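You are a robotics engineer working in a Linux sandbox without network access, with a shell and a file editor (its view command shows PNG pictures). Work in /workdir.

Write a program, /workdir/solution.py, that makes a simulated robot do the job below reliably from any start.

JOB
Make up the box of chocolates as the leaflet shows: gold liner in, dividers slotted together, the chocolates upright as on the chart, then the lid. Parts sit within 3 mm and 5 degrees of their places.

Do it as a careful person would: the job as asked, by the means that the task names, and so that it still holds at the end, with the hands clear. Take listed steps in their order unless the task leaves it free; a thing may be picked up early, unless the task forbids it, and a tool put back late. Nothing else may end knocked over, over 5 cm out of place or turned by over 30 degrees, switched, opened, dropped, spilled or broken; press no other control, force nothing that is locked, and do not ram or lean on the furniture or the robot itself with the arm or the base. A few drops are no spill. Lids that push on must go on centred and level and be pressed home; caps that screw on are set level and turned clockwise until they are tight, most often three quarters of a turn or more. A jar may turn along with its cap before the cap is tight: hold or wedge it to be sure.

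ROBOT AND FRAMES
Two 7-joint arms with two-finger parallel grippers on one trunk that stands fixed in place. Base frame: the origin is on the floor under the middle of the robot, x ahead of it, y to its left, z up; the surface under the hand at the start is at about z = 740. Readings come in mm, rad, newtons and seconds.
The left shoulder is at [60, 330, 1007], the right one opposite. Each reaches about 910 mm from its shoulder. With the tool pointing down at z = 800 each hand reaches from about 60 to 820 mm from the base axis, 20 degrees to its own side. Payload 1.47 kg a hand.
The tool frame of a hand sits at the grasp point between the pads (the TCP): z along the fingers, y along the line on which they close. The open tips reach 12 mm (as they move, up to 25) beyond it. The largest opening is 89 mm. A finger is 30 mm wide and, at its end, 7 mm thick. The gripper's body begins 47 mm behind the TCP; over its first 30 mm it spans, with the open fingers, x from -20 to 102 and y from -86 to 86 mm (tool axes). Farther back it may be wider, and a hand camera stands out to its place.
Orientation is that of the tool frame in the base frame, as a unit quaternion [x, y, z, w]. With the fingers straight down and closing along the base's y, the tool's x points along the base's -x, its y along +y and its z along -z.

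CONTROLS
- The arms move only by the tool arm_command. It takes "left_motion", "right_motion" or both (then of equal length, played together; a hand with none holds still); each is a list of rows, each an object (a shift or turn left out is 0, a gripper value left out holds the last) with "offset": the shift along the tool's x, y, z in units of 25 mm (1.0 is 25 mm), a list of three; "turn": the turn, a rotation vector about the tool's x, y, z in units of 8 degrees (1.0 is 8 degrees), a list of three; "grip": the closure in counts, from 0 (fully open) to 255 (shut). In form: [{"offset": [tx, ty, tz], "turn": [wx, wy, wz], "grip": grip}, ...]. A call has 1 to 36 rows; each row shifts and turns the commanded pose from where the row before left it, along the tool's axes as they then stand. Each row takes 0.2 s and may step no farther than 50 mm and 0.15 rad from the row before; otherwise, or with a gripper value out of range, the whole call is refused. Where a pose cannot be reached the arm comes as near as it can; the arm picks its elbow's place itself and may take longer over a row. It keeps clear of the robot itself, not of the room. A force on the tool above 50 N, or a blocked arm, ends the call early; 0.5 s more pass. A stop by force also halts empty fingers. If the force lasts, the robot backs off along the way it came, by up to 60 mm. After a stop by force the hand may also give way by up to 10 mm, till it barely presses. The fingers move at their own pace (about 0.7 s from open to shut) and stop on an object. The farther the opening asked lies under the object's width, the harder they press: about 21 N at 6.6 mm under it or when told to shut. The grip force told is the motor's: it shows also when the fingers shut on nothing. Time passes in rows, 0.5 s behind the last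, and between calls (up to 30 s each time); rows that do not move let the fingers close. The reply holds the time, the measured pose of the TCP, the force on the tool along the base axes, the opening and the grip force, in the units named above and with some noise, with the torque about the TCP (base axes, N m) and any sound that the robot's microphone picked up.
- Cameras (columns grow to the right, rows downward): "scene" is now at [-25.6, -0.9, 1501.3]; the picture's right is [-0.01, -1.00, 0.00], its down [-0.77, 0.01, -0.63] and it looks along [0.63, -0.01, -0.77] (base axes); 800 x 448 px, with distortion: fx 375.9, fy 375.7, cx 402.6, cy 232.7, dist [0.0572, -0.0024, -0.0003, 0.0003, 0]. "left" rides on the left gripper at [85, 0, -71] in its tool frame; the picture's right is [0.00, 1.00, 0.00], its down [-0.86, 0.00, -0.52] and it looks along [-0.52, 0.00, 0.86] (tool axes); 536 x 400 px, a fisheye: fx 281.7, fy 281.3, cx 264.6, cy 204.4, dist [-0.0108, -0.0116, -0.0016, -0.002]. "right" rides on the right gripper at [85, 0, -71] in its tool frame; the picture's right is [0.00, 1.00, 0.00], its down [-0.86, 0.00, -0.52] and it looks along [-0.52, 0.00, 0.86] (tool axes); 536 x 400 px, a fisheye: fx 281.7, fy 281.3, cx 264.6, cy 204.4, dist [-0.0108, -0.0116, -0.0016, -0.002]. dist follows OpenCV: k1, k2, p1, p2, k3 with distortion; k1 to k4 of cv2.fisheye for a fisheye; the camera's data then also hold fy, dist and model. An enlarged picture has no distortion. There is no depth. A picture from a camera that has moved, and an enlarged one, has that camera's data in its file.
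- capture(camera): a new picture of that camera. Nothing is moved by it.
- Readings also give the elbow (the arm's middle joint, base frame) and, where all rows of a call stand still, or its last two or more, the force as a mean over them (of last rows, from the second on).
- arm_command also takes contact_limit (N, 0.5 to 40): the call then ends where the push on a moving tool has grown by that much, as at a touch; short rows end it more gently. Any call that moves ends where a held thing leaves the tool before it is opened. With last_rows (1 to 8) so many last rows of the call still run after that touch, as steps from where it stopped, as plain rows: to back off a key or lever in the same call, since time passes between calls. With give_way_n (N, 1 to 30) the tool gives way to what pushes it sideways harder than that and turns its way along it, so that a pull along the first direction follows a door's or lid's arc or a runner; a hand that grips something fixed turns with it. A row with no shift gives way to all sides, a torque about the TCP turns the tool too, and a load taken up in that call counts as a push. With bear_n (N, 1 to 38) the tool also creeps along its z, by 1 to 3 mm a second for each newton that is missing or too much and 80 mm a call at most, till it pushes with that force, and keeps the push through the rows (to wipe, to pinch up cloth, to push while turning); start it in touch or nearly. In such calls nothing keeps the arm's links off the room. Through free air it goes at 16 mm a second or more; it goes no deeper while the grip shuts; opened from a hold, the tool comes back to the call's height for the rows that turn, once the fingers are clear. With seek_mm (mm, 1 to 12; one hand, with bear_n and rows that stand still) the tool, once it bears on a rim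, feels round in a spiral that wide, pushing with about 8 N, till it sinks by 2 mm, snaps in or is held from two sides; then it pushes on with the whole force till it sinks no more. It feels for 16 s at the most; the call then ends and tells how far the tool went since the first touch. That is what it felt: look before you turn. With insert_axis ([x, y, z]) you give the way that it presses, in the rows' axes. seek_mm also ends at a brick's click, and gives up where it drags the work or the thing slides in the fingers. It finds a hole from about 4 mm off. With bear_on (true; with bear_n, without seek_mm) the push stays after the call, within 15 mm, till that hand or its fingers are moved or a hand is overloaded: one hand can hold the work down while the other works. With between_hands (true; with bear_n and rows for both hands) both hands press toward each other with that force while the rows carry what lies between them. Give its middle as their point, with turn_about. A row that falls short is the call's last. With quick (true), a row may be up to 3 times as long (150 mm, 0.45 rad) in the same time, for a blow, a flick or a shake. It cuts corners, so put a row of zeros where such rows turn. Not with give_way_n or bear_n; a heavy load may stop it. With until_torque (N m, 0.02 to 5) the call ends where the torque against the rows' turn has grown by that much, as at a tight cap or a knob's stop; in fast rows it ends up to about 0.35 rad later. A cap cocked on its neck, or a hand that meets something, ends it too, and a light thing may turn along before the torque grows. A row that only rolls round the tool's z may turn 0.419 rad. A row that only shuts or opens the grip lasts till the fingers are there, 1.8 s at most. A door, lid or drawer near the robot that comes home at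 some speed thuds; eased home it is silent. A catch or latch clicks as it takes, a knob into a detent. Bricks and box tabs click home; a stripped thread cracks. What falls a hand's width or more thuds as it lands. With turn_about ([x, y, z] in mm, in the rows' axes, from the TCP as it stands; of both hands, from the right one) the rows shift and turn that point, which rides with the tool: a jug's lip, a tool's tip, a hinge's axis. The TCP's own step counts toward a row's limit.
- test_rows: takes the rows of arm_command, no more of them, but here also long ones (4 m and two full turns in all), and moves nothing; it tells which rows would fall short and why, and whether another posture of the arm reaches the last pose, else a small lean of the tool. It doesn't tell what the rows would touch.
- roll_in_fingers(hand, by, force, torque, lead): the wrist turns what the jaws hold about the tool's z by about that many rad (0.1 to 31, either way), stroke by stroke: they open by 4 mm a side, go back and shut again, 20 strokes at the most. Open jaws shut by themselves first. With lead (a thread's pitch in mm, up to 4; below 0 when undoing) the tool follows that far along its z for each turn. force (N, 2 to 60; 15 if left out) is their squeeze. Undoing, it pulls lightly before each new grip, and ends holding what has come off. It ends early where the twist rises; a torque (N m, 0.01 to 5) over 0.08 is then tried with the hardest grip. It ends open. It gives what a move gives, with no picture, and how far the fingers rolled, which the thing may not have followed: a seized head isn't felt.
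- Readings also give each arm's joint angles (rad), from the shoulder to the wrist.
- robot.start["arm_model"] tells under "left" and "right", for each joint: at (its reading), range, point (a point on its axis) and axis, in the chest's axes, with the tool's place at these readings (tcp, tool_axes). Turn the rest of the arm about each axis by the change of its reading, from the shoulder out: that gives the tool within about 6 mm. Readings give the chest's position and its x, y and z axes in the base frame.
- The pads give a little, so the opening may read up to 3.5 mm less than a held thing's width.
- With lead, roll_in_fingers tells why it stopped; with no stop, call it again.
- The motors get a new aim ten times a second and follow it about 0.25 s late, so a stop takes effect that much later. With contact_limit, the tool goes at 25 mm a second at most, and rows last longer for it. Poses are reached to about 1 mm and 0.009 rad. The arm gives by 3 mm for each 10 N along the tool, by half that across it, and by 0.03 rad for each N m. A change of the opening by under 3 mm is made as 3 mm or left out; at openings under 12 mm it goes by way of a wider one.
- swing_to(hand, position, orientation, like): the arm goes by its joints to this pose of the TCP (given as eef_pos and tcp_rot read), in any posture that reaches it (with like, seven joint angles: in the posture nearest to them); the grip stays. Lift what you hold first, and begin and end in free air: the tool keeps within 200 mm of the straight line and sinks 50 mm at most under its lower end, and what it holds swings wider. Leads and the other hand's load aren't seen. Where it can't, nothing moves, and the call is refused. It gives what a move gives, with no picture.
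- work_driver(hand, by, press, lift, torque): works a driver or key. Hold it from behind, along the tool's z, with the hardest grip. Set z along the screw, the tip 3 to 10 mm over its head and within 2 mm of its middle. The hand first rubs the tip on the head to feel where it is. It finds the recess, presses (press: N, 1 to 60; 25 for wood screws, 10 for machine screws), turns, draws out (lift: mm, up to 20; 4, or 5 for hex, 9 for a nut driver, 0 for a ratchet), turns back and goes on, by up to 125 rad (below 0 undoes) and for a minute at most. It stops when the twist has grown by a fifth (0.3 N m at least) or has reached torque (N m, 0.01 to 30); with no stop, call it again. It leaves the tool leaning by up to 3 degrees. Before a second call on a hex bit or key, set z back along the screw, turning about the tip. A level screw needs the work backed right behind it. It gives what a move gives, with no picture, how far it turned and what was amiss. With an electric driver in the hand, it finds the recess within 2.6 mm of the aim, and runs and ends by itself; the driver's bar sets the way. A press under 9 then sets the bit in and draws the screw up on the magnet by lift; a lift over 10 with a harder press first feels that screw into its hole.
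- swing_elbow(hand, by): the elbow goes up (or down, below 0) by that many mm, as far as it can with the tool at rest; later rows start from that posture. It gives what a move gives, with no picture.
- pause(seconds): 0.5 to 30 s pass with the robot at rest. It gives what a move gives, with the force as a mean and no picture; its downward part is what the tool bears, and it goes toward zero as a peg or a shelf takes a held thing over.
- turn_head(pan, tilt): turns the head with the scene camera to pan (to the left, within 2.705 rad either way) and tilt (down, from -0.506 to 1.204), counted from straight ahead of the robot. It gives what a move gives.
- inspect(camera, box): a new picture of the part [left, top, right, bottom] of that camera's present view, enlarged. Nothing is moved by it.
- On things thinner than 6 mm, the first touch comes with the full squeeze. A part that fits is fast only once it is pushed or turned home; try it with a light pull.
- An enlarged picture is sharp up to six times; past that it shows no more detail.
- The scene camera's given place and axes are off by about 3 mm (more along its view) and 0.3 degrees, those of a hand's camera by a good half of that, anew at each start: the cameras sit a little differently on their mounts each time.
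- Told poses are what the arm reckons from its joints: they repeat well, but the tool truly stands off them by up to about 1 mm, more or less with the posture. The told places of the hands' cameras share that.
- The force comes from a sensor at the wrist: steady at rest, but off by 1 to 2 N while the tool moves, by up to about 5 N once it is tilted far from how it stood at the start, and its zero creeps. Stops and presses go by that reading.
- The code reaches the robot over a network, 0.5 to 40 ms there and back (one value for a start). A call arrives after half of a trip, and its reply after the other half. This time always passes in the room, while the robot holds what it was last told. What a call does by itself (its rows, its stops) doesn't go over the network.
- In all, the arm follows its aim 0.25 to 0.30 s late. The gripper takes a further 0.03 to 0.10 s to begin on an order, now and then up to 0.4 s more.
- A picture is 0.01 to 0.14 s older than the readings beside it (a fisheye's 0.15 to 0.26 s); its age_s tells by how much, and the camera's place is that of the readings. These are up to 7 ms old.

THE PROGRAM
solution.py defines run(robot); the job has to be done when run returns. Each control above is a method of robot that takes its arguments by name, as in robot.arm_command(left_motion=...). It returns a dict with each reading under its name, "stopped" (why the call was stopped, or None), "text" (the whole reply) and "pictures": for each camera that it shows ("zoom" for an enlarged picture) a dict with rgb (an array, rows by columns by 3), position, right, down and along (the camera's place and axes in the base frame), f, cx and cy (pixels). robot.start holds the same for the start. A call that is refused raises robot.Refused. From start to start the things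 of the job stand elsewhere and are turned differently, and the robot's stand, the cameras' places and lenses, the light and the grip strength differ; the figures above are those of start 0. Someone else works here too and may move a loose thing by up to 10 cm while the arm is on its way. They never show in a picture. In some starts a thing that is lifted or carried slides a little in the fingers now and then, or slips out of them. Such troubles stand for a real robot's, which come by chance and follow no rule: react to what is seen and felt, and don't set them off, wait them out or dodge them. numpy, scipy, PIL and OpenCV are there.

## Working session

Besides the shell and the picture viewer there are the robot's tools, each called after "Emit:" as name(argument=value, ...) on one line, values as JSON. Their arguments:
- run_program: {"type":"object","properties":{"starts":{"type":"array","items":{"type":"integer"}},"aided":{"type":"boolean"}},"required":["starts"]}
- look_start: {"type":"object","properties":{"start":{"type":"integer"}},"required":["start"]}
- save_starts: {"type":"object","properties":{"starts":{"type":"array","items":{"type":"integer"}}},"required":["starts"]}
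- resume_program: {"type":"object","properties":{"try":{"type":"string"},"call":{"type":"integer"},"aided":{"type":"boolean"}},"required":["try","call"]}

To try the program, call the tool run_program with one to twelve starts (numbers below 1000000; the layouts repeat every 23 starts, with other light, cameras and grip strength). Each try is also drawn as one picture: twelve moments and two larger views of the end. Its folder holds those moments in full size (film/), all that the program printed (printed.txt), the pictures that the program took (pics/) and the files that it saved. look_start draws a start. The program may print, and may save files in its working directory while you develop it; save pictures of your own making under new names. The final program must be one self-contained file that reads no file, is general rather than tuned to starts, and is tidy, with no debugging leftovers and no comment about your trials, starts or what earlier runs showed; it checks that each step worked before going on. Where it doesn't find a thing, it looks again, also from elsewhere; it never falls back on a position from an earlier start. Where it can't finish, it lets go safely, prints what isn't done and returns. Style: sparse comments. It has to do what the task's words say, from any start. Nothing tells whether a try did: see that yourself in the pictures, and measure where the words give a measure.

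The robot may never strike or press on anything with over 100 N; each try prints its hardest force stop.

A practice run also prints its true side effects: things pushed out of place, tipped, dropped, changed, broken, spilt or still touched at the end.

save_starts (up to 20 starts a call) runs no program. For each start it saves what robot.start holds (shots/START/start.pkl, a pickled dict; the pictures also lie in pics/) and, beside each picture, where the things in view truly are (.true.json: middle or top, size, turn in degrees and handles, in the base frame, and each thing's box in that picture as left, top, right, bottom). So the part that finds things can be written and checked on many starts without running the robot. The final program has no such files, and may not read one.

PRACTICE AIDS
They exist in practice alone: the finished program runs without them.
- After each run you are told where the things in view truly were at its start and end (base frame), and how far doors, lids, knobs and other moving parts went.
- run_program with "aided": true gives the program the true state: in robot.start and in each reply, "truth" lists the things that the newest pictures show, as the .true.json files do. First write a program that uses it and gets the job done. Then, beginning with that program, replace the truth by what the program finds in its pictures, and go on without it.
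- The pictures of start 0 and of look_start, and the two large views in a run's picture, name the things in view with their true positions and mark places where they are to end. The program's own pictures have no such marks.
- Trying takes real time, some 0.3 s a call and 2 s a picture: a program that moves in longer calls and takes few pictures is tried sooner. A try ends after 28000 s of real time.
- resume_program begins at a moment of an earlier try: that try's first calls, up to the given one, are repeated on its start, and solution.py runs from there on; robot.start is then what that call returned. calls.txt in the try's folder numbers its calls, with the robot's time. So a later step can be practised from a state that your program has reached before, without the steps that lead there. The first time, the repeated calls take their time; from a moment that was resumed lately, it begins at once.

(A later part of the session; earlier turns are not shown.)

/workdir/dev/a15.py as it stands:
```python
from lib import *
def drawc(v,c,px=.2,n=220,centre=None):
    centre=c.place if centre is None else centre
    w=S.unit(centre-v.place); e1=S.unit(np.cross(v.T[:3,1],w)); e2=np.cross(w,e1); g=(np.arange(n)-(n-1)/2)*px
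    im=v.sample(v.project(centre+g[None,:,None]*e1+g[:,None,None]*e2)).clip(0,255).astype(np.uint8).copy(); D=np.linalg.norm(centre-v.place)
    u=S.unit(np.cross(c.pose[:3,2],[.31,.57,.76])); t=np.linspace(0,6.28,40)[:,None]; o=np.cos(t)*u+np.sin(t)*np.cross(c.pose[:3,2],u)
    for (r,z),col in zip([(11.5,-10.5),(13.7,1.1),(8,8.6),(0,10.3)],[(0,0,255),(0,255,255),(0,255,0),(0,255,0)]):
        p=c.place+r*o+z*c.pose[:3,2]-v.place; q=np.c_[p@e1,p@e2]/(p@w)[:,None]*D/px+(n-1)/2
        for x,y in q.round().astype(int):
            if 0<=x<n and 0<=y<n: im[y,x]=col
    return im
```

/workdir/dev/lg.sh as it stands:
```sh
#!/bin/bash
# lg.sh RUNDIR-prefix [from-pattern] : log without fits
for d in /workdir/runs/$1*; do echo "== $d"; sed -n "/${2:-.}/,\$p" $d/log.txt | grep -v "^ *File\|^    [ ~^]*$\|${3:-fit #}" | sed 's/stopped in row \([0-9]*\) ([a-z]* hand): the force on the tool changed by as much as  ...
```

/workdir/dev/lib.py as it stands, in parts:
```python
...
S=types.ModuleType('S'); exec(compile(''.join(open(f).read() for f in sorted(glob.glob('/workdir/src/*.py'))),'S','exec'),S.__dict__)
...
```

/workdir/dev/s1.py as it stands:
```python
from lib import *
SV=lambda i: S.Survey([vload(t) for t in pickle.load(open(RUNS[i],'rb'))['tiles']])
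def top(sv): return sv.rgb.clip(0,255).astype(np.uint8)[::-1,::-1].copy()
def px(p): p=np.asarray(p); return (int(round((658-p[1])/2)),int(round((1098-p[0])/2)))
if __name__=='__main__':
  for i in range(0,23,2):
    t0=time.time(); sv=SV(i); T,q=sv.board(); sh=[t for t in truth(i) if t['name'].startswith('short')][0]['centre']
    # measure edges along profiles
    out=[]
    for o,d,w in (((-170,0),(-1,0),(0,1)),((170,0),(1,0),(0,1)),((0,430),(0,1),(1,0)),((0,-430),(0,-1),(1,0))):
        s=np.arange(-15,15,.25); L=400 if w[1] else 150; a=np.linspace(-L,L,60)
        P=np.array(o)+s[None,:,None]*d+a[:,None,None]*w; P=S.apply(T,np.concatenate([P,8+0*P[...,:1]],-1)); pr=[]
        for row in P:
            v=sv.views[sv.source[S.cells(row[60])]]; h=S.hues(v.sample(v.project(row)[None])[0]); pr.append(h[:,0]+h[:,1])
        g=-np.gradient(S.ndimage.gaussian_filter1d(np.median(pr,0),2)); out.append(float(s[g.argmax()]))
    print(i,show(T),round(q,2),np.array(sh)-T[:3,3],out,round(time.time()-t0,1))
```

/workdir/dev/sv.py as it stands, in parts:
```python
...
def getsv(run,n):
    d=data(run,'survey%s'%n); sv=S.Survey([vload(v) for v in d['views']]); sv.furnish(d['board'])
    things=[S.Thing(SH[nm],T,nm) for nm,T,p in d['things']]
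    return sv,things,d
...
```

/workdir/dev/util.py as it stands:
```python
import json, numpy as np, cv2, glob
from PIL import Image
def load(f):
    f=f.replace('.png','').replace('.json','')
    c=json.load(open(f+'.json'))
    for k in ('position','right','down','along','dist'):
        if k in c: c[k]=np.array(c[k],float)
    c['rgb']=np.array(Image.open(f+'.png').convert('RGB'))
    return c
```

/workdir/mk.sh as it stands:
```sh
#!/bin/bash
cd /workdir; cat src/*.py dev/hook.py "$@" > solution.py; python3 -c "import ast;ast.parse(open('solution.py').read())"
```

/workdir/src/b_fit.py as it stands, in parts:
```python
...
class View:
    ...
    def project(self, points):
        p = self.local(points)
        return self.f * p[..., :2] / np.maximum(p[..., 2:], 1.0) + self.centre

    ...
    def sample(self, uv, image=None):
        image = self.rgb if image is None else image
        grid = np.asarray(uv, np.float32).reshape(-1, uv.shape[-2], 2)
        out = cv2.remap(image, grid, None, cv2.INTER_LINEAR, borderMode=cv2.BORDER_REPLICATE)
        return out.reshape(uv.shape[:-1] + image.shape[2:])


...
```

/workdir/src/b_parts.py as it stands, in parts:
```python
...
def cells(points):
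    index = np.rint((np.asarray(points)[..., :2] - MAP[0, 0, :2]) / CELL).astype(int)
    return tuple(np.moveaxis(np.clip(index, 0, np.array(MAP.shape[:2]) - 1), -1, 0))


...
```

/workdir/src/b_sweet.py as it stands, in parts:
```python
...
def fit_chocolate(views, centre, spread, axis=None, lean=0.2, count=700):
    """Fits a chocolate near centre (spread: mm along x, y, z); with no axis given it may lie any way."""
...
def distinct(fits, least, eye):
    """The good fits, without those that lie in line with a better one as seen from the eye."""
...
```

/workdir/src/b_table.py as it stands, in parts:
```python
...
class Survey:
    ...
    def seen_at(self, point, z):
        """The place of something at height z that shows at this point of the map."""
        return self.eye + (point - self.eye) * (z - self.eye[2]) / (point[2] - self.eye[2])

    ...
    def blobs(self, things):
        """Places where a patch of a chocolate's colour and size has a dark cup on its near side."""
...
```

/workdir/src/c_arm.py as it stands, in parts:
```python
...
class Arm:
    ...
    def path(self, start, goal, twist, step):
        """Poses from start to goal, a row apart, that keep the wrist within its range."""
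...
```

```bash
cd /workdir; for d in runs/03[0-9]_start*; do if grep -q fit_lid $d/log.txt 2>/dev/null; then echo "== ${d##*/} $(sed -n '/fit_lid/,$p' $d/log.txt | grep picked | head -1 | cut -c9-90)"; sed -n '/fit_lid/,$p' $d/log.txt | grep "see_load" | head -1 | cut -c20-100;  sed -n '/fit_lid/,$p' $d/log.txt | grep "lowered\|pressed\|confirm LID" | cut -c8-100; fi; done 2>&1 | head -150
```

```text
== 036_start109 picked right w 17.7 N 27.9 split [ 0.03 -0.4   0.   -0.01] stretch 598 turn None
ee_load LID [-3.62  0.05  7.72] [ 0.04 -0.77  0.  ] q 0.96
 lowered [ 0.16 -0.55 -0.  ] [-0.18 -0.03  0.06]
 pressed [ 0.26 -0.65 -0.  ] [-0.18 -0.03  0.06] [-0.4 -0.6  0.8]
 pressed [ 0.26 -0.65 -0.  ] [-0.18 -0.03  0.06] [-0.5 -0.4  1.1]
  fit #205 confirm LID [ 0.36 -0.64  0.07] [-0.32 -0.11 -0.  ] q 0.96
== 036_start117 picked right w 57.0 N 12.5 split [ 0.01 -0.4   0.   -0.01] stretch 615 turn None
ee_load LID [-2.07 -0.16  6.84] [-0.2  -0.61 -0.12] q 0.95
 lowered [ 0.47 -0.1   5.64] [ 0.01 -0.12 -0.04]
 lowered [ 0.09 -0.31  5.51] [-0.16  0.23  0.01]
 lowered [0.08 0.71 4.62] [ 0.39  0.2  -0.03]
 pressed [0.17 0.41 0.62] [ 0.39  0.2  -0.03] [0.5 0.7 0.5]
 pressed [0.17 0.41 0.22] [ 0.39  0.2  -0.03] [0.  0.2 1.5]
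  fit #223 confirm LID [0.31 1.07 0.34] [-0.1   0.01 -0.03] q 0.85
== 036_start118 picked right w 17.7 N 27.8 split [ 0.02 -0.3   0.    0.14] stretch 606 turn None
ee_load LID [-0.62  0.11  0.58] [-0.1  -0.19  0.2 ] q 0.97
 lowered [ 0.1   0.08 -0.24] [0.01 0.15 0.15]
 pressed [ 0.3  -0.12 -0.24] [0.01 0.15 0.15] [ 0.2 -0.2  0.1]
 pressed [ 0.36 -0.16 -0.24] [-0.    0.09 -0.27] [0.4 0.3 0.1]
  fit #182 confirm LID [ 0.86 -0.33 -1.02] [ 0.13  0.05 -0.35] q 0.97
== 036_start121 picked right w 56.8 N 11.2 split [ 0.   -0.3   0.   -0.19] stretch 606 turn None
ee_load LID [ 0.2  -0.03  1.91] [-0.16 -1.33 -0.03] q 0.85
 lowered [ 0.25 -0.08 10.23] [ 0.45 -0.08  0.03]
 lowered [-0.01  0.91  0.3 ] [ 0.2   0.1  -0.12]
 pressed [-0.02  0.51 -1.  ] [ 0.2   0.1  -0.12] [-1.6 -0.7  0.5]
 pressed [ 0.08  0.5  -1.  ] [ 0.09  0.1  -0.12] [-2.2 -0.9  0.4]
  fit #188 confirm LID [0.03 1.04 0.18] [-0.02  0.14 -0.06] q 0.95
== 036_start122 picked right w 57.3 N 9.7 split [ 0.   -0.2   0.   -0.08] stretch 611 turn None
ee_load LID [-0.29 -0.07  1.17] [ 0.15 -1.1   0.47] q 0.86
 lowered [ 0.18  1.07 -0.12] [-0.05 -0.18  0.03]
 pressed [ 0.38  0.97 -0.92] [-0.05 -0.18  0.03] [-1.5  0.9  0.8]
 pressed [ 0.38  0.76 -0.92] [-0.16 -0.08 -0.09] [-1.8  1.1  1. ]
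  fit #240 confirm LID [ 0.18  1.08 -0.07] [-0.06  0.08 -0.14] q 0.94
== 039_start116 picked right w 17.7 N 14.4 split [ 0.   -0.4   0.   -0.06] stretch 601 turn None
ee_load LID [-0.18  0.02 -0.13] [0.46 0.4  0.12] q 0.96
 lowered [ 0.89 -0.23  0.03] [ 0.16 -0.31  0.06]
 pressed [ 0.79 -0.23  0.03] [ 0.16 -0.31  0.06] [-0.4  0.   0. ]
 pressed [ 0.66 -0.3   0.04] [ 0.08 -0.39  0.04] [-0.3 -0.1  0.2]
  fit #177 confirm LID [0.85 0.32 0.18] [-0.15 -0.14 -0.1 ] q 0.98
== 039_start120 picked right w 56.8 N 12.4 split [-0.   -0.3   0.   -0.21] stretch 603 turn None
ee_load LID [-0.23 -0.09  1.73] [-0.19 -1.06  0.01] q 0.83
 lowered [-0.26  0.55  9.28] [ 0.23 -0.01 -0.15]
 lowered [ 0.16  0.94 -0.22] [ 0.12 -0.19 -0.04]
 pressed [ 0.06  0.06 -1.52] [ 0.25 -0.19 -0.04] [ 0.9 -0.2  0.3]
 pressed [ 0.16  0.14 -1.52] [ 0.12 -0.19 -0.04] [ 0.7 -0.4  0.6]
  fit #207 confirm LID [-0.06  0.15 -0.25] [-0.18  0.09 -0.07] q 0.97
== 039_start123 picked right w 57.0 N 15.8 split [ 0.   -0.5   0.   -0.14] stretch 603 turn None
ee_load LID [-0.56 -0.13  3.1 ] [ 0.41 -0.34 -0.04] q 0.83
 lowered [-0.22  0.63  5.79] [-0.04 -0.1   0.12]
 lowered [-0.45  0.32  5.12] [0.36 0.18 0.03]
 lowered [0.3  0.46 8.32] [-0.23  0.2   0.1 ]
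 lowered [-0.24 -0.35  7.27] [0.08 0.09 0.  ]
 lowered [0.08 0.35 8.43] [0.15 0.1  0.06]
 lowered [-0.66  1.04  7.65] [ 0.1  -0.04  0.08]
 lowered [-0.93  0.49  7.84] [0.09 0.18 0.14]
 lowered [0.06 0.01 3.6 ] [-0.22  0.11 -0.04]
 pressed [ 0.04  0.11 -1.  ] [-0.1   0.11 -0.04] [-0.8  0.1 -0.3]
 pressed [-0.07  0.21 -3.1 ] [-0.1   0.11 -0.04] [-1.1  0.1  1. ]
  fit #207 confirm LID [0.07 0.41 0.2 ] [-0.09  0.32 -0.11] q 0.96
== 039_start125 picked right w 17.7 N 20.6 split [ 0.01  0.   -0.    1.41] stretch 617 turn None
ee_load LID [-0.04  0.04 -0.28] [-0.37 -0.87 -0.03] q 0.87
 lowered [-0.03  0.16  1.08] [0.08 0.35 0.07]
 pressed [ 0.01 -0.47  1.18] [-0.07  0.19 -0.42] [ 0.2 -0.4  0.2]
 pressed [ 0.03 -0.57  0.38] [-0.07  0.51 -0.42] [-1.9 -1.7  6.4]
  fit #166 confirm LID [ 0.24 -0.41 -0.23] [-0.41 -0.36 -0.5 ] q 0.97
== 039_start126 picked right w 57.2 N 9.7 split [ 0.   -0.3   0.   -0.21] stretch 603 turn None
ee_load LID [ 0.15 -0.03  1.17] [ 0.15 -0.76  0.03] q 0.83
 lowered [-0.44  0.04 -0.69] [0.36 0.01 0.1 ]
 pressed [-0.43 -0.26 -0.78] [ 0.25 -0.   -0.01] [ 0.4 -0.4  0. ]
 pressed [-0.33 -0.26 -0.88] [ 0.25 -0.   -0.01] [ 0.3 -0.6  0.7]
  fit #176 confirm LID [ 0.38 -0.44  0.39] [-0.07  0.07 -0.09] q 0.97
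== 039_start127 picked right w 17.6 N 19.4 split [ 0.    0.   -0.    1.48] stretch 611 turn None
ee_load LID [-0.78  0.   -0.42] [ 0.22 -0.55  0.16] q 0.94
 lowered [0.39 0.43 2.22] [-0.01  0.    0.01]
 pressed [0.28 0.16 1.53] [-0.09  0.25  0.01] [0.1 0.7 1. ]
 pressed [-0.1   0.02  0.83] [-0.25  0.57 -0.15] [0.5 0.3 1.5]
  fit #188 confirm LID [ 0.4   0.38 -0.05] [-0.54 -0.01 -0.11] q 0.96
== 039_start129 picked right w 56.8 N 12.3 split [ 0.   -0.3   0.   -0.22] stretch 603 turn None
ee_load LID [ 0.49 -0.08  1.3 ] [ 0.04 -0.78  0.21] q 0.81
 lowered [-0.5   0.1   1.99] [-0.25  0.07  0.16]
 pressed [-0.4  -0.39 -0.92] [-0.02  0.07  0.16] [ 1.1 -1.1  0.5]
 pressed [-0.3  -0.58 -1.61] [-0.25  0.07  0.16] [ 0.5 -0.9 -0.2]
  fit #182 confirm LID [-0.38 -0.27 -0.04] [-0.17  0.22  0.09] q 0.96
== 039_start131 picked right w 57.3 N 12.6 split [-0.   -0.2   0.   -0.08] stretch 610 turn None
ee_load LID [ 0.42 -0.08  1.08] [ 0.21 -1.08  0.38] q 0.81
 lowered [0.32 0.51 5.46] [-0.11  0.16 -0.04]
 lowered [0.16 0.81 3.06] [ 0.04 -0.34 -0.08]
 pressed [ 0.46  0.62 -0.54] [ 0.04 -0.21  0.02] [ 0.4 -0.1  0. ]
 pressed [ 0.37  0.42 -1.64] [ 0.04 -0.1   0.01] [ 0.  -0.2  0.8]
  fit #185 confirm LID [ 0.66  0.27 -0.35] [-0.12  0.04  0.01] q 0.96
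```

```bash
cd /workdir; dev/lg.sh 039_start130 'short divider slipped' 'zzzz' | grep -v "elbow\|trim" | sed -n 1,112p
```

```text
== /workdir/runs/039_start130
  296   TROUBLE the short divider slipped in the fingers
  308 look_round 12 box [564.85   1.38 748.4 ] [ 0.03 -0.05 89.47] board [645.06  30.14 740.01] [ 0.    0.   -0.01]
  308 fit_divider short divider
  321    fit #32 strip 9 s
  321   seek [ 577.59 -228.2   759.97] 90.0 0.65 -> [ 570.75 -230.13  762.43] [88.83 90.71] 0.83
  337    fit #33 strip 8 s
  337   seek [ 559.39 -230.53  752.97] -90.92 0.6 -> [ 570.71 -230.06  762.18] [-91.08  89.84] 0.81
  352    fit #34 strip 7 s
  352   seek [ 644.77 -220.3   759.96] 90.0 0.41 -> [ 656.71 -220.07  758.81] [88.94 94.29] 0.54
  363    fit #35 strip 8 s
  363   seek [ 526.21 -224.25  759.97] 90.0 0.4 -> [ 522.46 -214.54  757.82] [ 88.98 119.2 ] 0.65
  363   drag [-8.    0.16  0.  ]
  380    stop right touch 10 [ 568.8 -230.   786.7] F [0.  0.9 0.4] w 0.0
  386   TROUBLE there was no room to take the short divider
  397 look_round 12 box [564.85   1.38 748.4 ] [ 0.03 -0.05 89.47] board [645.06  30.14 740.01] [ 0.    0.   -0.01]
  397 fit_divider short divider [ 561.75 -229.95  762.54]
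  410    fit #36 strip 13 s
  410   seek [ 559.39 -230.53  752.97] -90.92 0.6 -> [ 564.43 -229.67  762.49] [-91.02  89.94] 0.9
  425    fit #37 locate SHORT [0.41 0.38 0.57] [-0.89  0.09  0.13] q 0.98
  428    fit #38 locate SHORT [ 0.26 -0.66  0.03] [-1.4  -0.08  0.15] q 0.98
  428    fit #39 locate SHORT [-0.22  0.41  0.03] [ 1.02  0.03 -0.26] q 0.98
  434    stop right touch 14 [ 564.3 -281.   788.6] F [0.4 0.7 0.1] w 22.7
  438   TROUBLE the short divider is not in the fingers
  451 look_round 12 box [564.85   1.38 748.4 ] [ 0.03 -0.05 89.47] board [645.06  30.14 740.01] [ 0.    0.   -0.01]
  451 fit_divider short divider [ 556.04 -229.98  762.36]
  464    fit #40 strip 14 s
  464   seek [ 559.39 -230.53  752.97] -90.92 0.6 -> [ 564.28 -229.81  761.6 ] [-91.65  89.75] 0.9
  479    fit #41 locate SHORT [-0.09  0.24  0.45] [-1.09  0.13  0.12] q 1.0
  482    fit #42 locate SHORT [ 0.02 -0.4  -0.8 ] [ 2.08 -0.16  0.11] q 1.0
  482    fit #43 locate SHORT [0.36 1.71 0.06] [-3.79  0.02 -0.34] q 0.79
  489    stop right touch 14 [ 566.3 -179.6  787.8] F [0.6 0.7 0. ] w 22.7
  489   TROUBLE the fingers met something at the short divider
  503 look_round 12 box [564.85   1.38 748.4 ] [ 0.03 -0.05 89.47] board [645.06  30.14 740.01] [ 0.    0.   -0.01]
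  503 fit_divider short divider [ 555.02 -229.82  760.02]
  516    fit #44 strip 10 s
  516   seek [ 559.39 -230.53  752.97] -90.92 0.6 -> [ 564.31 -230.02  762.16] [-91.6   89.81] 0.81
  532    fit #45 strip 10 s
  532   seek [ 593.4  -232.15  759.97] 90.0 0.53 -> [ 589.12 -230.14  762.85] [89.09  0.28] 0.92
  541    fit #46 locate SHORT [-0.18 -0.1  -0.1 ] [ 0.24 -0.02 -0.06] q 1.0
  544    fit #47 locate SHORT [0.05 0.31 0.04] [0.06 0.02 0.04] q 1.0
  544    fit #48 locate SHORT [-0.02  0.04 -0.49] [ 0.3  -0.07 -0.01] q 1.0
  553    stop right stopped in row 5 (right hand): the held thing left the tool; the commanded pose is now the measured one [ 588.6 -230.1  807.2] F [ 0.2  0.7 -0.1] w 0.
  553   TROUBLE the short divider slipped in the fingers
  566 look_round 12 box [564.85   1.38 748.4 ] [ 0.03 -0.05 89.47] board [645.06  30.14 740.01] [ 0.    0.   -0.01]
  566 fit_divider short divider
  580    fit #49 strip 11 s
  580   seek [ 580.17 -224.77  770.97] 88.0 0.65 -> [ 563.56 -230.17  762.29] [88.6  78.86] 0.77
  596    fit #50 strip 14 s
  596   seek [ 559.39 -230.53  752.97] -90.92 0.6 -> [ 563.61 -229.13  762.13] [-91.68  81.62] 0.7
  614    fit #51 strip 10 s
  614   seek [ 526.21 -224.25  759.97] 90.0 0.52 -> [ 560.53 -229.73  769.08] [88.25 31.05] 0.68
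  626    fit #52 strip 10 s
  626   seek [ 644.77 -224.25  759.96] 88.0 0.51 -> [ 650.26 -243.51  769.44] [ 88.72 162.83] 0.55
  626   drag [-8.   0.2  0. ]
  644    stop right touch 10 [ 561.9 -229.4  786.8] F [-0.2  0.9  0.3] w 0.0
  650   TROUBLE there was no room to take the short divider
  660 look_round 12 box [564.85   1.38 748.4 ] [ 0.03 -0.05 89.47] board [645.06  30.14 740.01] [ 0.    0.   -0.01]
  660 fit_divider short divider [ 554.73 -229.97  760.55]
  674    fit #53 strip 20 s
  674   seek [ 580.17 -224.76  770.97] 88.0 0.65 -> [ 559.09 -229.46  762.6 ] [87.57 90.48] 0.82
  690    fit #54 strip 19 s
  690   seek [ 559.39 -230.53  752.97] -90.92 0.6 -> [ 558.91 -229.12  762.36] [-92.37  89.84] 0.75
  707    fit #55 strip 23 s
  707   seek [ 526.21 -228.2   759.97] 90.0 0.52 -> [ 521.61 -240.35  757.81] [ 88.55 115.8 ] 0.7
  720    fit #56 strip 19 s
  720   seek [ 644.77 -224.25  759.96] 88.0 0.52 -> [ 651.41 -206.07  769.12] [88.7  15.41] 0.57
  729    fit #57 locate SHORT [-0.38 -0.09  0.12] [0.37 0.01 0.33] q 0.96
  732    fit #58 locate SHORT [0.55 0.17 0.04] [-2.28  0.02  0.09] q 0.98
  732    fit #59 locate SHORT [-0.48 -0.36 -0.03] [ 1.46 -0.   -0.23] q 0.96
  739    stop right touch 15 [ 560.4 -191.7  787.7] F [-0.2  1.2  0.6] w 22.7
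  742   TROUBLE the short divider is not in the fingers
  754 look_round 12 box [564.85   1.38 748.4 ] [ 0.03 -0.05 89.47] board [645.06  30.14 740.01] [ 0.    0.   -0.01]
  754 fit_divider short divider [ 550.21 -229.39  762.39]
  768    fit #60 strip 10 s
  768   seek [ 587.96 -228.65  770.97] 72.0 0.64 -> [ 591.14 -231.28  762.32] [72.58 89.84] 0.94
  768   drag [15.27 -4.79 -0.  ]
  786    stop right touch 10 [ 608.5 -183.7  786.8] F [-0.1  1.   0.3] w 0.0
  792   TROUBLE there was no room to take the short divider
  804 look_round 12 box [564.85   1.38 748.4 ] [ 0.03 -0.05 89.47] board [645.06  30.14 740.01] [ 0.    0.   -0.01]
  804 fit_divider short divider [ 599.73 -233.97  762.29]
  817    fit #61 strip 14 s
  817   seek [ 584.07 -228.65  770.97] 72.0 0.67 -> [ 605.31 -235.23  762.47] [72.46 90.3 ] 0.89
  828    fit #62 locate SHORT [ 0.15  0.39 -0.24] [ 1.44  0.25 -0.26] q 0.87
  832    fit #63 locate SHORT [ 0.48 -0.37  0.43] [ 1.02 -0.21 -0.16] q 0.98
  832    fit #64 locate SHORT [-0.43  0.49  0.01] [0.19 0.02 0.13] q 0.9
  839    stop right touch 15 [ 620.9 -186.2  785.6] F [-0.4  0.7  0.9] w 30.1
  842   TROUBLE the short divider is not in the fingers
  854 look_round 12 box [564.85   1.38 748.4 ] [ 0.03 -0.05 89.47] board [645.06  30.14 740.01] [ 0.    0.   -0.01]
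  854 fit_divider short divider [ 613.75 -237.68  762.  ]
  868    fit #65 strip 14 s
  868   seek [ 581.72 -217.53  769.13] 83.65 0.69 -> [ 568.38 -230.6   762.23] [76.87 90.1 ] 0.85
  885    fit #66 strip 8 s
  885   seek [ 559.39 -230.53  752.97] -90.92 0.6 -> [ 568.39 -230.02  761.99] [-103.11   89.85] 0.8
  900    fit #67 strip 9 s
  900   seek [ 526.21 -220.3   759.97] 90.0 0.42 -> [ 526.39 -240.35  768.61] [ 88.51 162.36] 0.57
  911    fit #68 strip 10 s
  911   seek [ 644.77 -224.25  759.96] 88.0 0.42 -> [ 656.44 -221.52  757.89] [ 88.27 103.97] 0.62
  921    fit #69 locate SHORT [ 0.25  0.15 -0.12] [ 0.84 -0.07 -0.05] q 0.84
  925    fit #70 locate SHORT [-0.12  0.17  0.1 ] [ 1.52 -0.   -0.04] q 1.0
  925    fit #71 locate SHORT [0.09 0.1  0.01] [-1.25  0.03  0.03] q 0.94
  933    stop right touch 16 [ 562.3 -255.7  785.6] F [0.  1.1 0.1] w 22.7
  938   picked right w 17.9 N 23.8 split [ 0.   -0.    0.    1.19] stretch 433 turn 0.0
  938 hand_over
  938    fit #72 see_load SHORT [0.05 0.13 0.41] [-0.95 -0.21  0.11] q 1.0
  951    fit #73 hand_over SHORT [ 1.21 -0.92  0.54] [-0.65 -0.04 -0.04] q 1.0
  951   hand over [ 1.21 -0.92  0.54] [-0.65 -0.04 -0.04] 1.0 [ 0.69 -0.38  0.    2.03] [-0.69  0.38  0.    0.26]
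  980    fit #74 see_load SHORT [ 1.55 -0.03 -0.23] [-0.01  0.02  0.  ] q 1.0
  980    fit #75 see_base LINER [ 0.55  0.32 -0.76] [-0.07 -0.06  0.21] q 0.96
  983    fit #76 see_base LINER [ 0.27 -0.05  0.18] [-0.02  0.    0.08] q 0.99
  986    stop left touch 5 [521.3 -40.2 806.4] F [ 0.  -0.2  0. ] w 1.9
  986   lowered [-0.69  0.13 19.54] [-0.2   0.17 -0.  ]
```

```bash
cd /workdir; cat dev/f2.py dev/fv.py dev/e21.py dev/jb.py; cat dev/sv.py
```

```text
from fv import *
ims=[]
for a in sys.argv[1:]:
    run,n=a.split(':'); d=getfit(run,n); T=d['result'][0]
    for v in d['views']:
        im=overlay(S,v,[(getattr(S,d['shape']),T)],1,d['others']); cv2.putText(im,n,(3,15),0,.5,(0,0,255),1); ims.append(im)
sheet(ims,min(len(ims),3),'/workdir/dev/m1.png')
# fv.py RUN n n n : overlay of logged fits
from a15 import *
def getfit(run,n):
    d=pickle.load(open(glob.glob(f'/workdir/runs/{run}*/fits/{n}.pkl')[0],'rb'))
    for v in d['views']: v['rgb']=cv2.imdecode(v['rgb'],1)
    d['views']=[vload(v) for v in d['views']]
    d['others']=[(getattr(S,s) if isinstance(s,str) else S.Shape(s),p,m) for s,p,m in d.get('others',[])]
    return d
if __name__=='__main__':
    ims=[]; big=False
    for n in sys.argv[2:]:
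        d=getfit(sys.argv[1],n); T=d['result'][0]
        for v in d['views']:
            if d['shape']=='SWEET': im=drawc(v,S.Chocolate(T[:3,3],T[:3,2]),.25,240)
            else: im=overlay(S,v,[(getattr(S,d['shape']),T)],1,d['others']); big=True
            cv2.putText(im,n,(3,15),0,.5,(0,255,255),1); ims.append(im)
    sheet(ims,min(len(ims),3 if big else 6),'/workdir/dev/m1.png')

import random
R = random.Random(int(os.getcwd().split('start')[-1].split('_')[0]))
_lower = Job.lower
DROP = {'left': 0}
def lower(self, arm, seat, hover, near, level):
    if arm.load in self.dividers and DROP['left']:
        DROP['left'] -= 1
        goal = self.easier(arm, self.base.pose @ seat) @ pose((hover + 36) * Z) @ inv(arm.hold)
        rows = arm.rows([lifted(arm.tool, arm.tool[2, 3] + 15), goal], 30.0)
        k = R.choice([0, 2, R.randrange(len(rows)), R.randrange(len(rows)), R.randrange(len(rows)), R.randrange(len(rows))])
        log('DROP at row', k, 'of', len(rows))
        if k == 0: arm.grip(8)
        else:
            rows[k]['grip'] = 200
            arm.play(rows[:k + 3] + [row()] * 3)
    return _lower(self, arm, seat, hover, near, level)
Job.lower = lower
_seek = Job.seek
def seek(self, divider):
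    try: _seek(self, divider)
    finally:
        t = NOW.get('truth'); t = t if isinstance(t, list) else (t or {}).get('things', [])
        log('  TRUE', [(x['centre'], x.get('turn_deg', x.get('turn'))) for x in t if x['name'] == divider.name and all(d is divider or d.pose is None or np.linalg.norm(d.middle - x['centre']) > 7 for d in self.dividers)])
Job.seek = seek
def work(self):
    self.begin()
    self.attempt(self.station_box)
    self.attempt(self.fit_liner)
    for divider, seat in zip(self.dividers, DIVIDER_SEATS):
        DROP['left'] = 1
        try: self.attempt(self.fit_divider, divider, seat)
        except Trouble:
            log('GAVE UP'); break
    for arm in self.arms: self.put_down(arm)
Job.work = work
from sv import *
class R:
    start=pickle.load(open('/workdir/shots/0/start.pkl','rb'))
    class Refused(Exception): pass
def getjob(run,n):
    sv,things,d=getsv(run,n); j=S.Job(R); j.survey,j.board=sv,d['board']
    div=iter(j.dividers); j.racked=[]
    for t,(nm,T,packed) in zip(things,d['things']):
        if nm in('box','liner','lid','rack'): o=getattr(j,nm); o.pose=T
        elif 'divider' in nm: o=next(x for x in j.dividers if x.name==nm and x.pose is None); o.pose=T
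        else: o=S.Chocolate(T[:3,3],T[:3,2]); j.sweets.append(o)
        if packed: j.packed.append(o)
    j.fixed=sv.clutter(j.things)
    for a in j.arms: a.tool=a.home
    return j
from fv import *
SH={'box':S.BOX,'liner':S.LINER,'lid':S.LID,'rack':S.RACK,'long divider':S.LONG,'short divider':S.SHORT,'chocolate':S.SWEET}
def getsv(run,n):
    d=data(run,'survey%s'%n); sv=S.Survey([vload(v) for v in d['views']]); sv.furnish(d['board'])
    things=[S.Thing(SH[nm],T,nm) for nm,T,p in d['things']]
    return sv,things,d
def mapim(sv):
    return np.ascontiguousarray(np.uint8(np.clip(sv.rgb,0,255))[::-1,::-1])
def mpx(p):
    i,j=S.cells(p); return int(S.MAP.shape[1]-1-j),int(S.MAP.shape[0]-1-i)
if __name__=='__main__':
    sv,things,d=getsv(sys.argv[1],sys.argv[2]); parts=[t for t in things if t.shape is not S.SWEET]
    im=cv2.resize(mapim(sv),None,fx=2,fy=2)
    bl=sv.blobs(parts)
    for p in bl:
        c=sv.seen_at(p,sv.ground[S.cells(p)]+14)-3.5*S.Z
        view=max(sv.views,key=lambda v: np.minimum(v.project(c),v.size-v.project(c)).min())
        f=S.fit_chocolate([view],c,[3,3,.5],S.Z,.15,200)
        x,y=mpx(p); cv2.circle(im,(2*x,2*y),16,(0,255,0) if f.quality>2.9 else (0,0,255),1)
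        if f.quality>1.5: print(c.round(),f.kind,f.place.round(),round(f.quality,2))
    Image.fromarray(im[150:800,200:1200]).save('m1.png')
```

```bash
cd /workdir/dev; python3 f2.py 039_start130:37 039_start130:38 039_start130:62 039_start130:63 039_start130:69 039_start130:70
```

```text
(no output)
```

View /workdir/dev/m1.png

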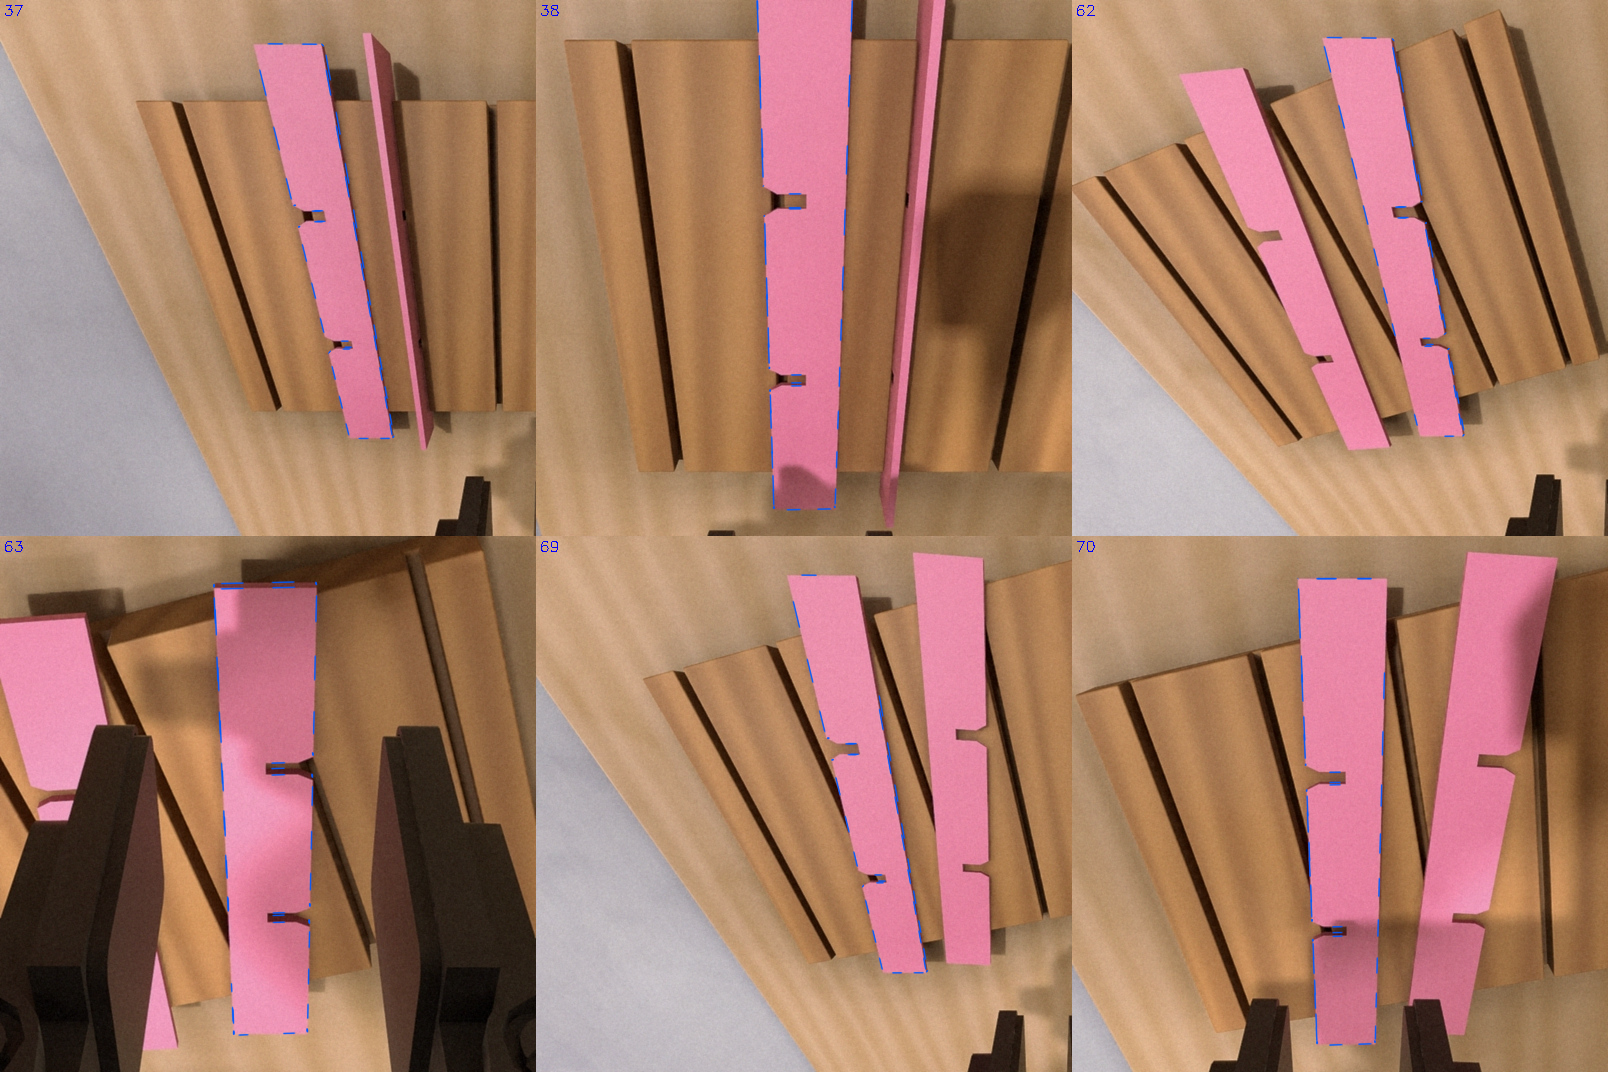

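```bash
cd /workdir/dev; python3 sv.py 039_start128 1; cat s4.py; cat t2.py
```

```text
[589.  12. 758.] green tea [592.  11. 758.] 5.92
[ 779. -111.  760.] gold foil [ 782. -114.  761.] 4.47
[764. -24. 758.] raspberry [768. -26. 759.] 4.54
[515. 108. 750.] green tea [521. 108. 750.] 5.31
[527. -87. 758.] gold foil [531. -92. 758.] 4.5
[607.  63. 758.] raspberry [611.  63. 759.] 5.12
[664. 141. 758.] strawberry [669. 137. 758.] 4.56
[593. 151. 758.] strawberry [596. 147. 759.] 4.51
[447. 144. 750.] white [448. 142. 750.] 2.31
[397. 150. 750.] white [397. 150. 751.] 2.28
[760. 286. 758.] dark [752. 273. 757.] 2.8
[744. 276. 758.] dark [750. 272. 759.] 4.34
[ 821. -186.  760.] dark [ 814. -184.  760.] 1.68
[748. -53. 760.] dark [741. -52. 760.] 1.77
[559. 290. 758.] dark [559. 290. 759.] 4.37
[ 779. -101.  760.] gold foil [ 779. -114.  761.] 3.01
[767. -53. 760.] green tea [776. -52. 761.] 1.61
[519. 122. 750.] green tea [519. 108. 752.] 2.11
[ 740. -188.  760.] raspberry [ 741. -184.  760.] 1.54
from s1 import *
res=[]
for i in (map(int,sys.argv[1:]) if sys.argv[1:] else range(23)):
    t0=time.time(); sv=SV(i); tr=truth(i); B=sv.find_board()
    sh=min(t['centre'] for t in tr if t['name'].startswith('short')); true=S.pose([sh[0]+115,sh[1]+260,740])
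    for v in sv.views: v.T=true@S.inv(B)@v.T
    sv=S.Survey(sv.views); sv.furnish(true)
    things=[S.Thing(s,sv.find(s)) for s in (S.BOX,S.LINER,S.LID)]+[S.Thing(S.RACK,sv.find_rack())]
    things+=[S.Thing(S.LONG if k>1 else S.SHORT,things[3].pose@S.pose(30*k*S.Y)) for k in range(-1,4)]
    fs=sv.find_chocolates(things)
    ch=[t for t in tr if 'choc' in t['name']]; d=np.array([[np.linalg.norm((f.place-t['centre'])[:2]) for f in fs] for t in ch])
    e=lambda th,n: (th.middle-min(t['centre'] for t in tr if t['name'].startswith(n))).round()
    print(i,'box',e(things[0],'red'),'liner',e(things[1],'gold l'),'short',e(things[4],'short'),len(fs),'d',np.sort(d.min(1))[-3:].round(),round(time.time()-t0,1),flush=True)
    H=np.maximum.reduce([sv.clutter(things+fs)]+[t.top() for t in things+fs])
    res.append(cv2.applyColorMap(np.uint8(np.clip((H-735)*4,0,255))[::-1,::-1],cv2.COLORMAP_TURBO)[...,::-1])
sheet(res,6,'m1.png',.45)
from fv import *
import re
from multiprocessing import Pool
def one(a):
    run,n=a; d=getfit(run,n)
    r=S.fit_chocolate(d['views'],d['T'],d['spread'],d['axis'],d['lean'])
    T,q=d['result']
    return run,n,np.degrees(S.angle(T[:3,2],S.Z)),q,r.kind,np.degrees(r.tilt),r.quality,np.linalg.norm(r.place-T[:3,3])
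jobs=[]
for run in ('036_start122','036_start117','036_start118','036_start120','036_start109'):
    for l in open(f'/workdir/runs/{run}/log.txt'):
        m=re.search(r'fit #(\d+) locate .* tilt',l)
        if m and getfit(run,m.group(1))['axis'] is None: jobs.append((run,m.group(1)))
print(len(jobs))
with Pool(8) as p:
    for r in p.map(one,jobs):
        if abs(r[2]-r[5])>25 or r[7]>2.5 or r[6]<2.6: print(r[0],r[1],'old tilt %.0f q %.2f | %s tilt %.0f q %.2f d %.1f'%r[2:])
```

View /workdir/dev/m1.png

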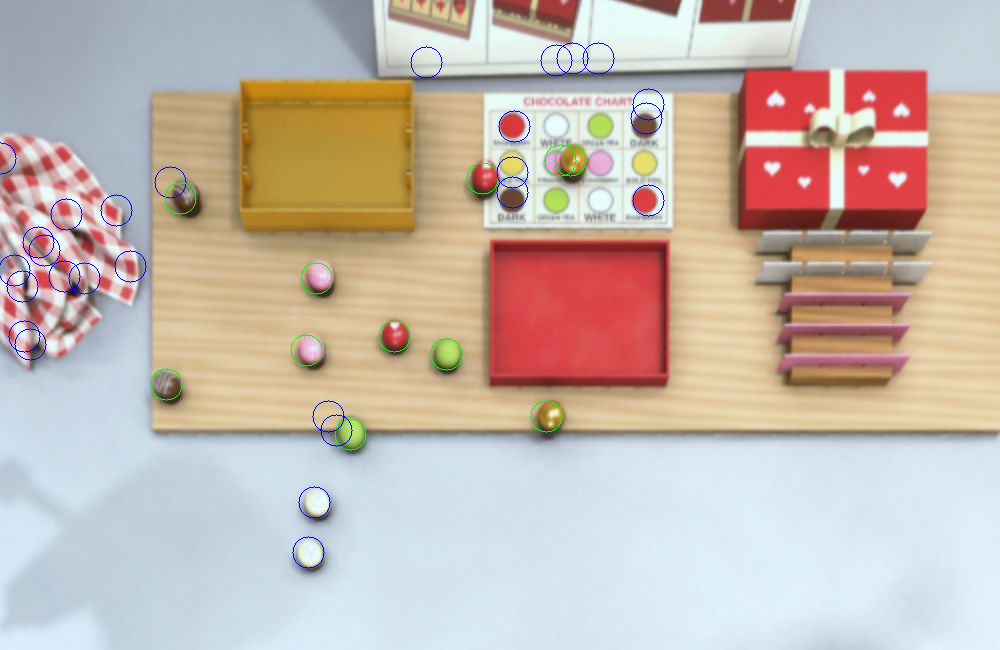

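```bash
cd /workdir/dev; cat > t4.py <<'E'
from sv import *
for run in sorted(glob.glob('/workdir/runs/03[69]_start*')):
    run=os.path.basename(run)
    try: sv,things,d=getsv(run,1)
    except Exception as e: continue
    parts=[t for t in things if t.shape is not S.SWEET]; fits=[]
    for p in sv.blobs(parts):
        c=sv.seen_at(p,sv.ground[S.cells(p)]+14)-3.5*S.Z
        view=max(sv.views,key=lambda v: np.minimum(v.project(c),v.size-v.project(c)).min())
        f=S.fit_chocolate([view],c,[3,3,.5],S.Z,.15,200); f.rgb=view.sample(view.project(np.array([f.place+8*S.Z+[a,b,0] for a in(-4,4) for b in (-4,4)]))).mean(0); fits.append(f)
    fs=S.distinct(fits,1.0,sv.eye)
    print(run,[ '%s %.1f'%((f.kind or '?')[:3],f.quality) for f in fs[9:15]],[(f.rgb.round().tolist(),round(float(f.quality),1)) for f in fs[:12] if f.kind=='white'],flush=True)
E
cd /workdir; ./mk.sh; cd dev; head -20 lib.py; python3 t4.py
```

```text
import sys; sys.path.insert(0,'/workdir/dev')
import glob,types,time,pickle,json,os
from util import *; from draw import *
S=types.ModuleType('S'); exec(compile(''.join(open(f).read() for f in sorted(glob.glob('/workdir/src/*.py'))),'S','exec'),S.__dict__)
np.set_printoptions(precision=2,suppress=True,linewidth=220)
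def vload(d):
    v=S.View.__new__(S.View); v.__dict__.update(d); v.rgb=d['rgb'].astype(np.float32); v.size=np.array(v.rgb.shape[1::-1])
    v.screens=[(S.Shape(b),p) for b,p in d['screens']] if 'screens' in d else [] if d.get('tool') is None else [(S.gripper(d['opening']),d['tool'])]
    return v
def data(run,name='data'):
    return pickle.load(open(glob.glob(f'/workdir/runs/{run}*/{name}.pkl')[0],'rb'))
def show(T):
    return '%s %s' % (np.round(T[:3, 3], 2), np.round(np.degrees(S.rotvec(T)), 2))
def truth(layout):
    seen={}
    for f in glob.glob(f'/workdir/shots/{layout%23}/pics/*.true.json'):
        for t in json.load(open(f))['things']: seen[(t['name'],tuple(t['centre']))]=t
    return [seen[k] for k in sorted(seen)]
RUNS=sorted(glob.glob('/workdir/runs/01[123]*/data.pkl'),key=lambda f:int(f.split('start')[1].split('/')[0])%23)
036_start109 ['str 3.9', 'ras 2.8', 'ras 1.6', 'gre 1.3', 'dar 1.2'] [([235.0, 218.0, 205.0], 4.5)]
036_start117 ['str 4.8', 'ras 4.6', 'dar 4.6', 'dar 1.9', 'gre 1.8', 'dar 1.7'] [([234.0, 218.0, 191.0], 4.8)]
036_start118 ['whi 3.9', 'ras 3.6', 'gol 3.5', 'gre 1.9', 'dar 1.7', 'ras 1.5'] [([252.0, 247.0, 226.0], 5.0), ([248.0, 239.0, 229.0], 3.9)]
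036_start120 ['dar 4.7', 'ras 4.6', 'str 4.4', 'gre 2.3', 'dar 2.0', 'ras 1.9'] [([242.0, 229.0, 206.0], 5.5), ([232.0, 221.0, 198.0], 5.2)]
036_start121 ['ras 4.6', 'dar 4.6', 'gol 3.9', 'gre 1.9', 'dar 1.8', 'dar 1.7'] [([232.0, 214.0, 183.0], 5.9), ([236.0, 216.0, 186.0], 5.9)]
036_start122 ['whi 4.7', 'dar 4.5', 'gol 4.1', 'ras 1.7', 'dar 1.7', 'dar 1.6'] [([248.0, 234.0, 209.0], 5.4), ([255.0, 246.0, 229.0], 4.7)]
039_start116 ['dar 4.8', 'str 4.6', 'str 4.1', 'dar 1.9', 'dar 1.9', 'gre 1.9'] [([251.0, 248.0, 227.0], 5.3), ([255.0, 254.0, 228.0], 5.1)]
039_start119 ['dar 4.3', 'dar 4.2', 'whi 3.9', 'gre 2.3', 'ras 2.1', 'ras 1.9'] [([253.0, 247.0, 222.0], 4.7), ([254.0, 250.0, 231.0], 3.9)]
039_start120 ['dar 4.7', 'str 4.4', 'dar 4.3', 'gre 2.3', 'gre 1.9', 'dar 1.9'] [([244.0, 230.0, 208.0], 5.4), ([238.0, 226.0, 203.0], 5.3)]
039_start123 ['gol 4.4', 'dar 4.2', 'ras 3.8', 'ras 1.7', 'gol 1.6', 'gol 1.5'] [([247.0, 231.0, 191.0], 5.9), ([243.0, 226.0, 189.0], 5.9)]
039_start124 ['dar 4.7', 'dar 4.6', 'ras 4.1', 'dar 1.3'] [([252.0, 243.0, 217.0], 5.6), ([254.0, 242.0, 216.0], 5.6)]
039_start125 ['dar 4.6', 'dar 4.3', 'ras 4.3', 'ras 2.4', 'gre 2.2', 'gol 2.2'] [([242.0, 211.0, 175.0], 6.7), ([249.0, 233.0, 204.0], 5.5)]
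039_start126 ['dar 4.5', 'dar 4.3', 'gol 4.2', 'ras 2.1', 'gre 2.0', 'gol 1.6'] [([211.0, 185.0, 162.0], 5.9), ([222.0, 196.0, 174.0], 5.8)]
039_start127 ['gol 4.2', 'dar 4.1', 'ras 3.6', 'gre 2.0', 'dar 1.8', 'dar 1.8'] [([254.0, 251.0, 227.0], 5.5), ([249.0, 241.0, 224.0], 4.7)]
039_start128 ['dar 4.3', 'whi 2.3', 'whi 2.3', 'dar 1.8', 'dar 1.7', 'gre 1.6'] [([230.0, 241.0, 240.0], 2.3), ([233.0, 246.0, 246.0], 2.3)]
039_start129 ['dar 4.5', 'dar 4.2', 'ras 3.7', 'gol 1.7', 'whi 1.7'] [([247.0, 238.0, 206.0], 6.0), ([246.0, 231.0, 190.0], 5.3)]
039_start130 ['dar 4.6', 'gol 4.3', 'ras 4.1', 'ras 2.1', 'dar 1.9', 'dar 1.8'] [([221.0, 193.0, 180.0], 5.3), ([238.0, 224.0, 208.0], 5.1)]
039_start131 ['dar 4.4', 'dar 4.1', 'ras 4.0', 'dar 1.9', 'gol 1.7'] [([246.0, 230.0, 203.0], 5.4), ([252.0, 245.0, 226.0], 4.9)]
```

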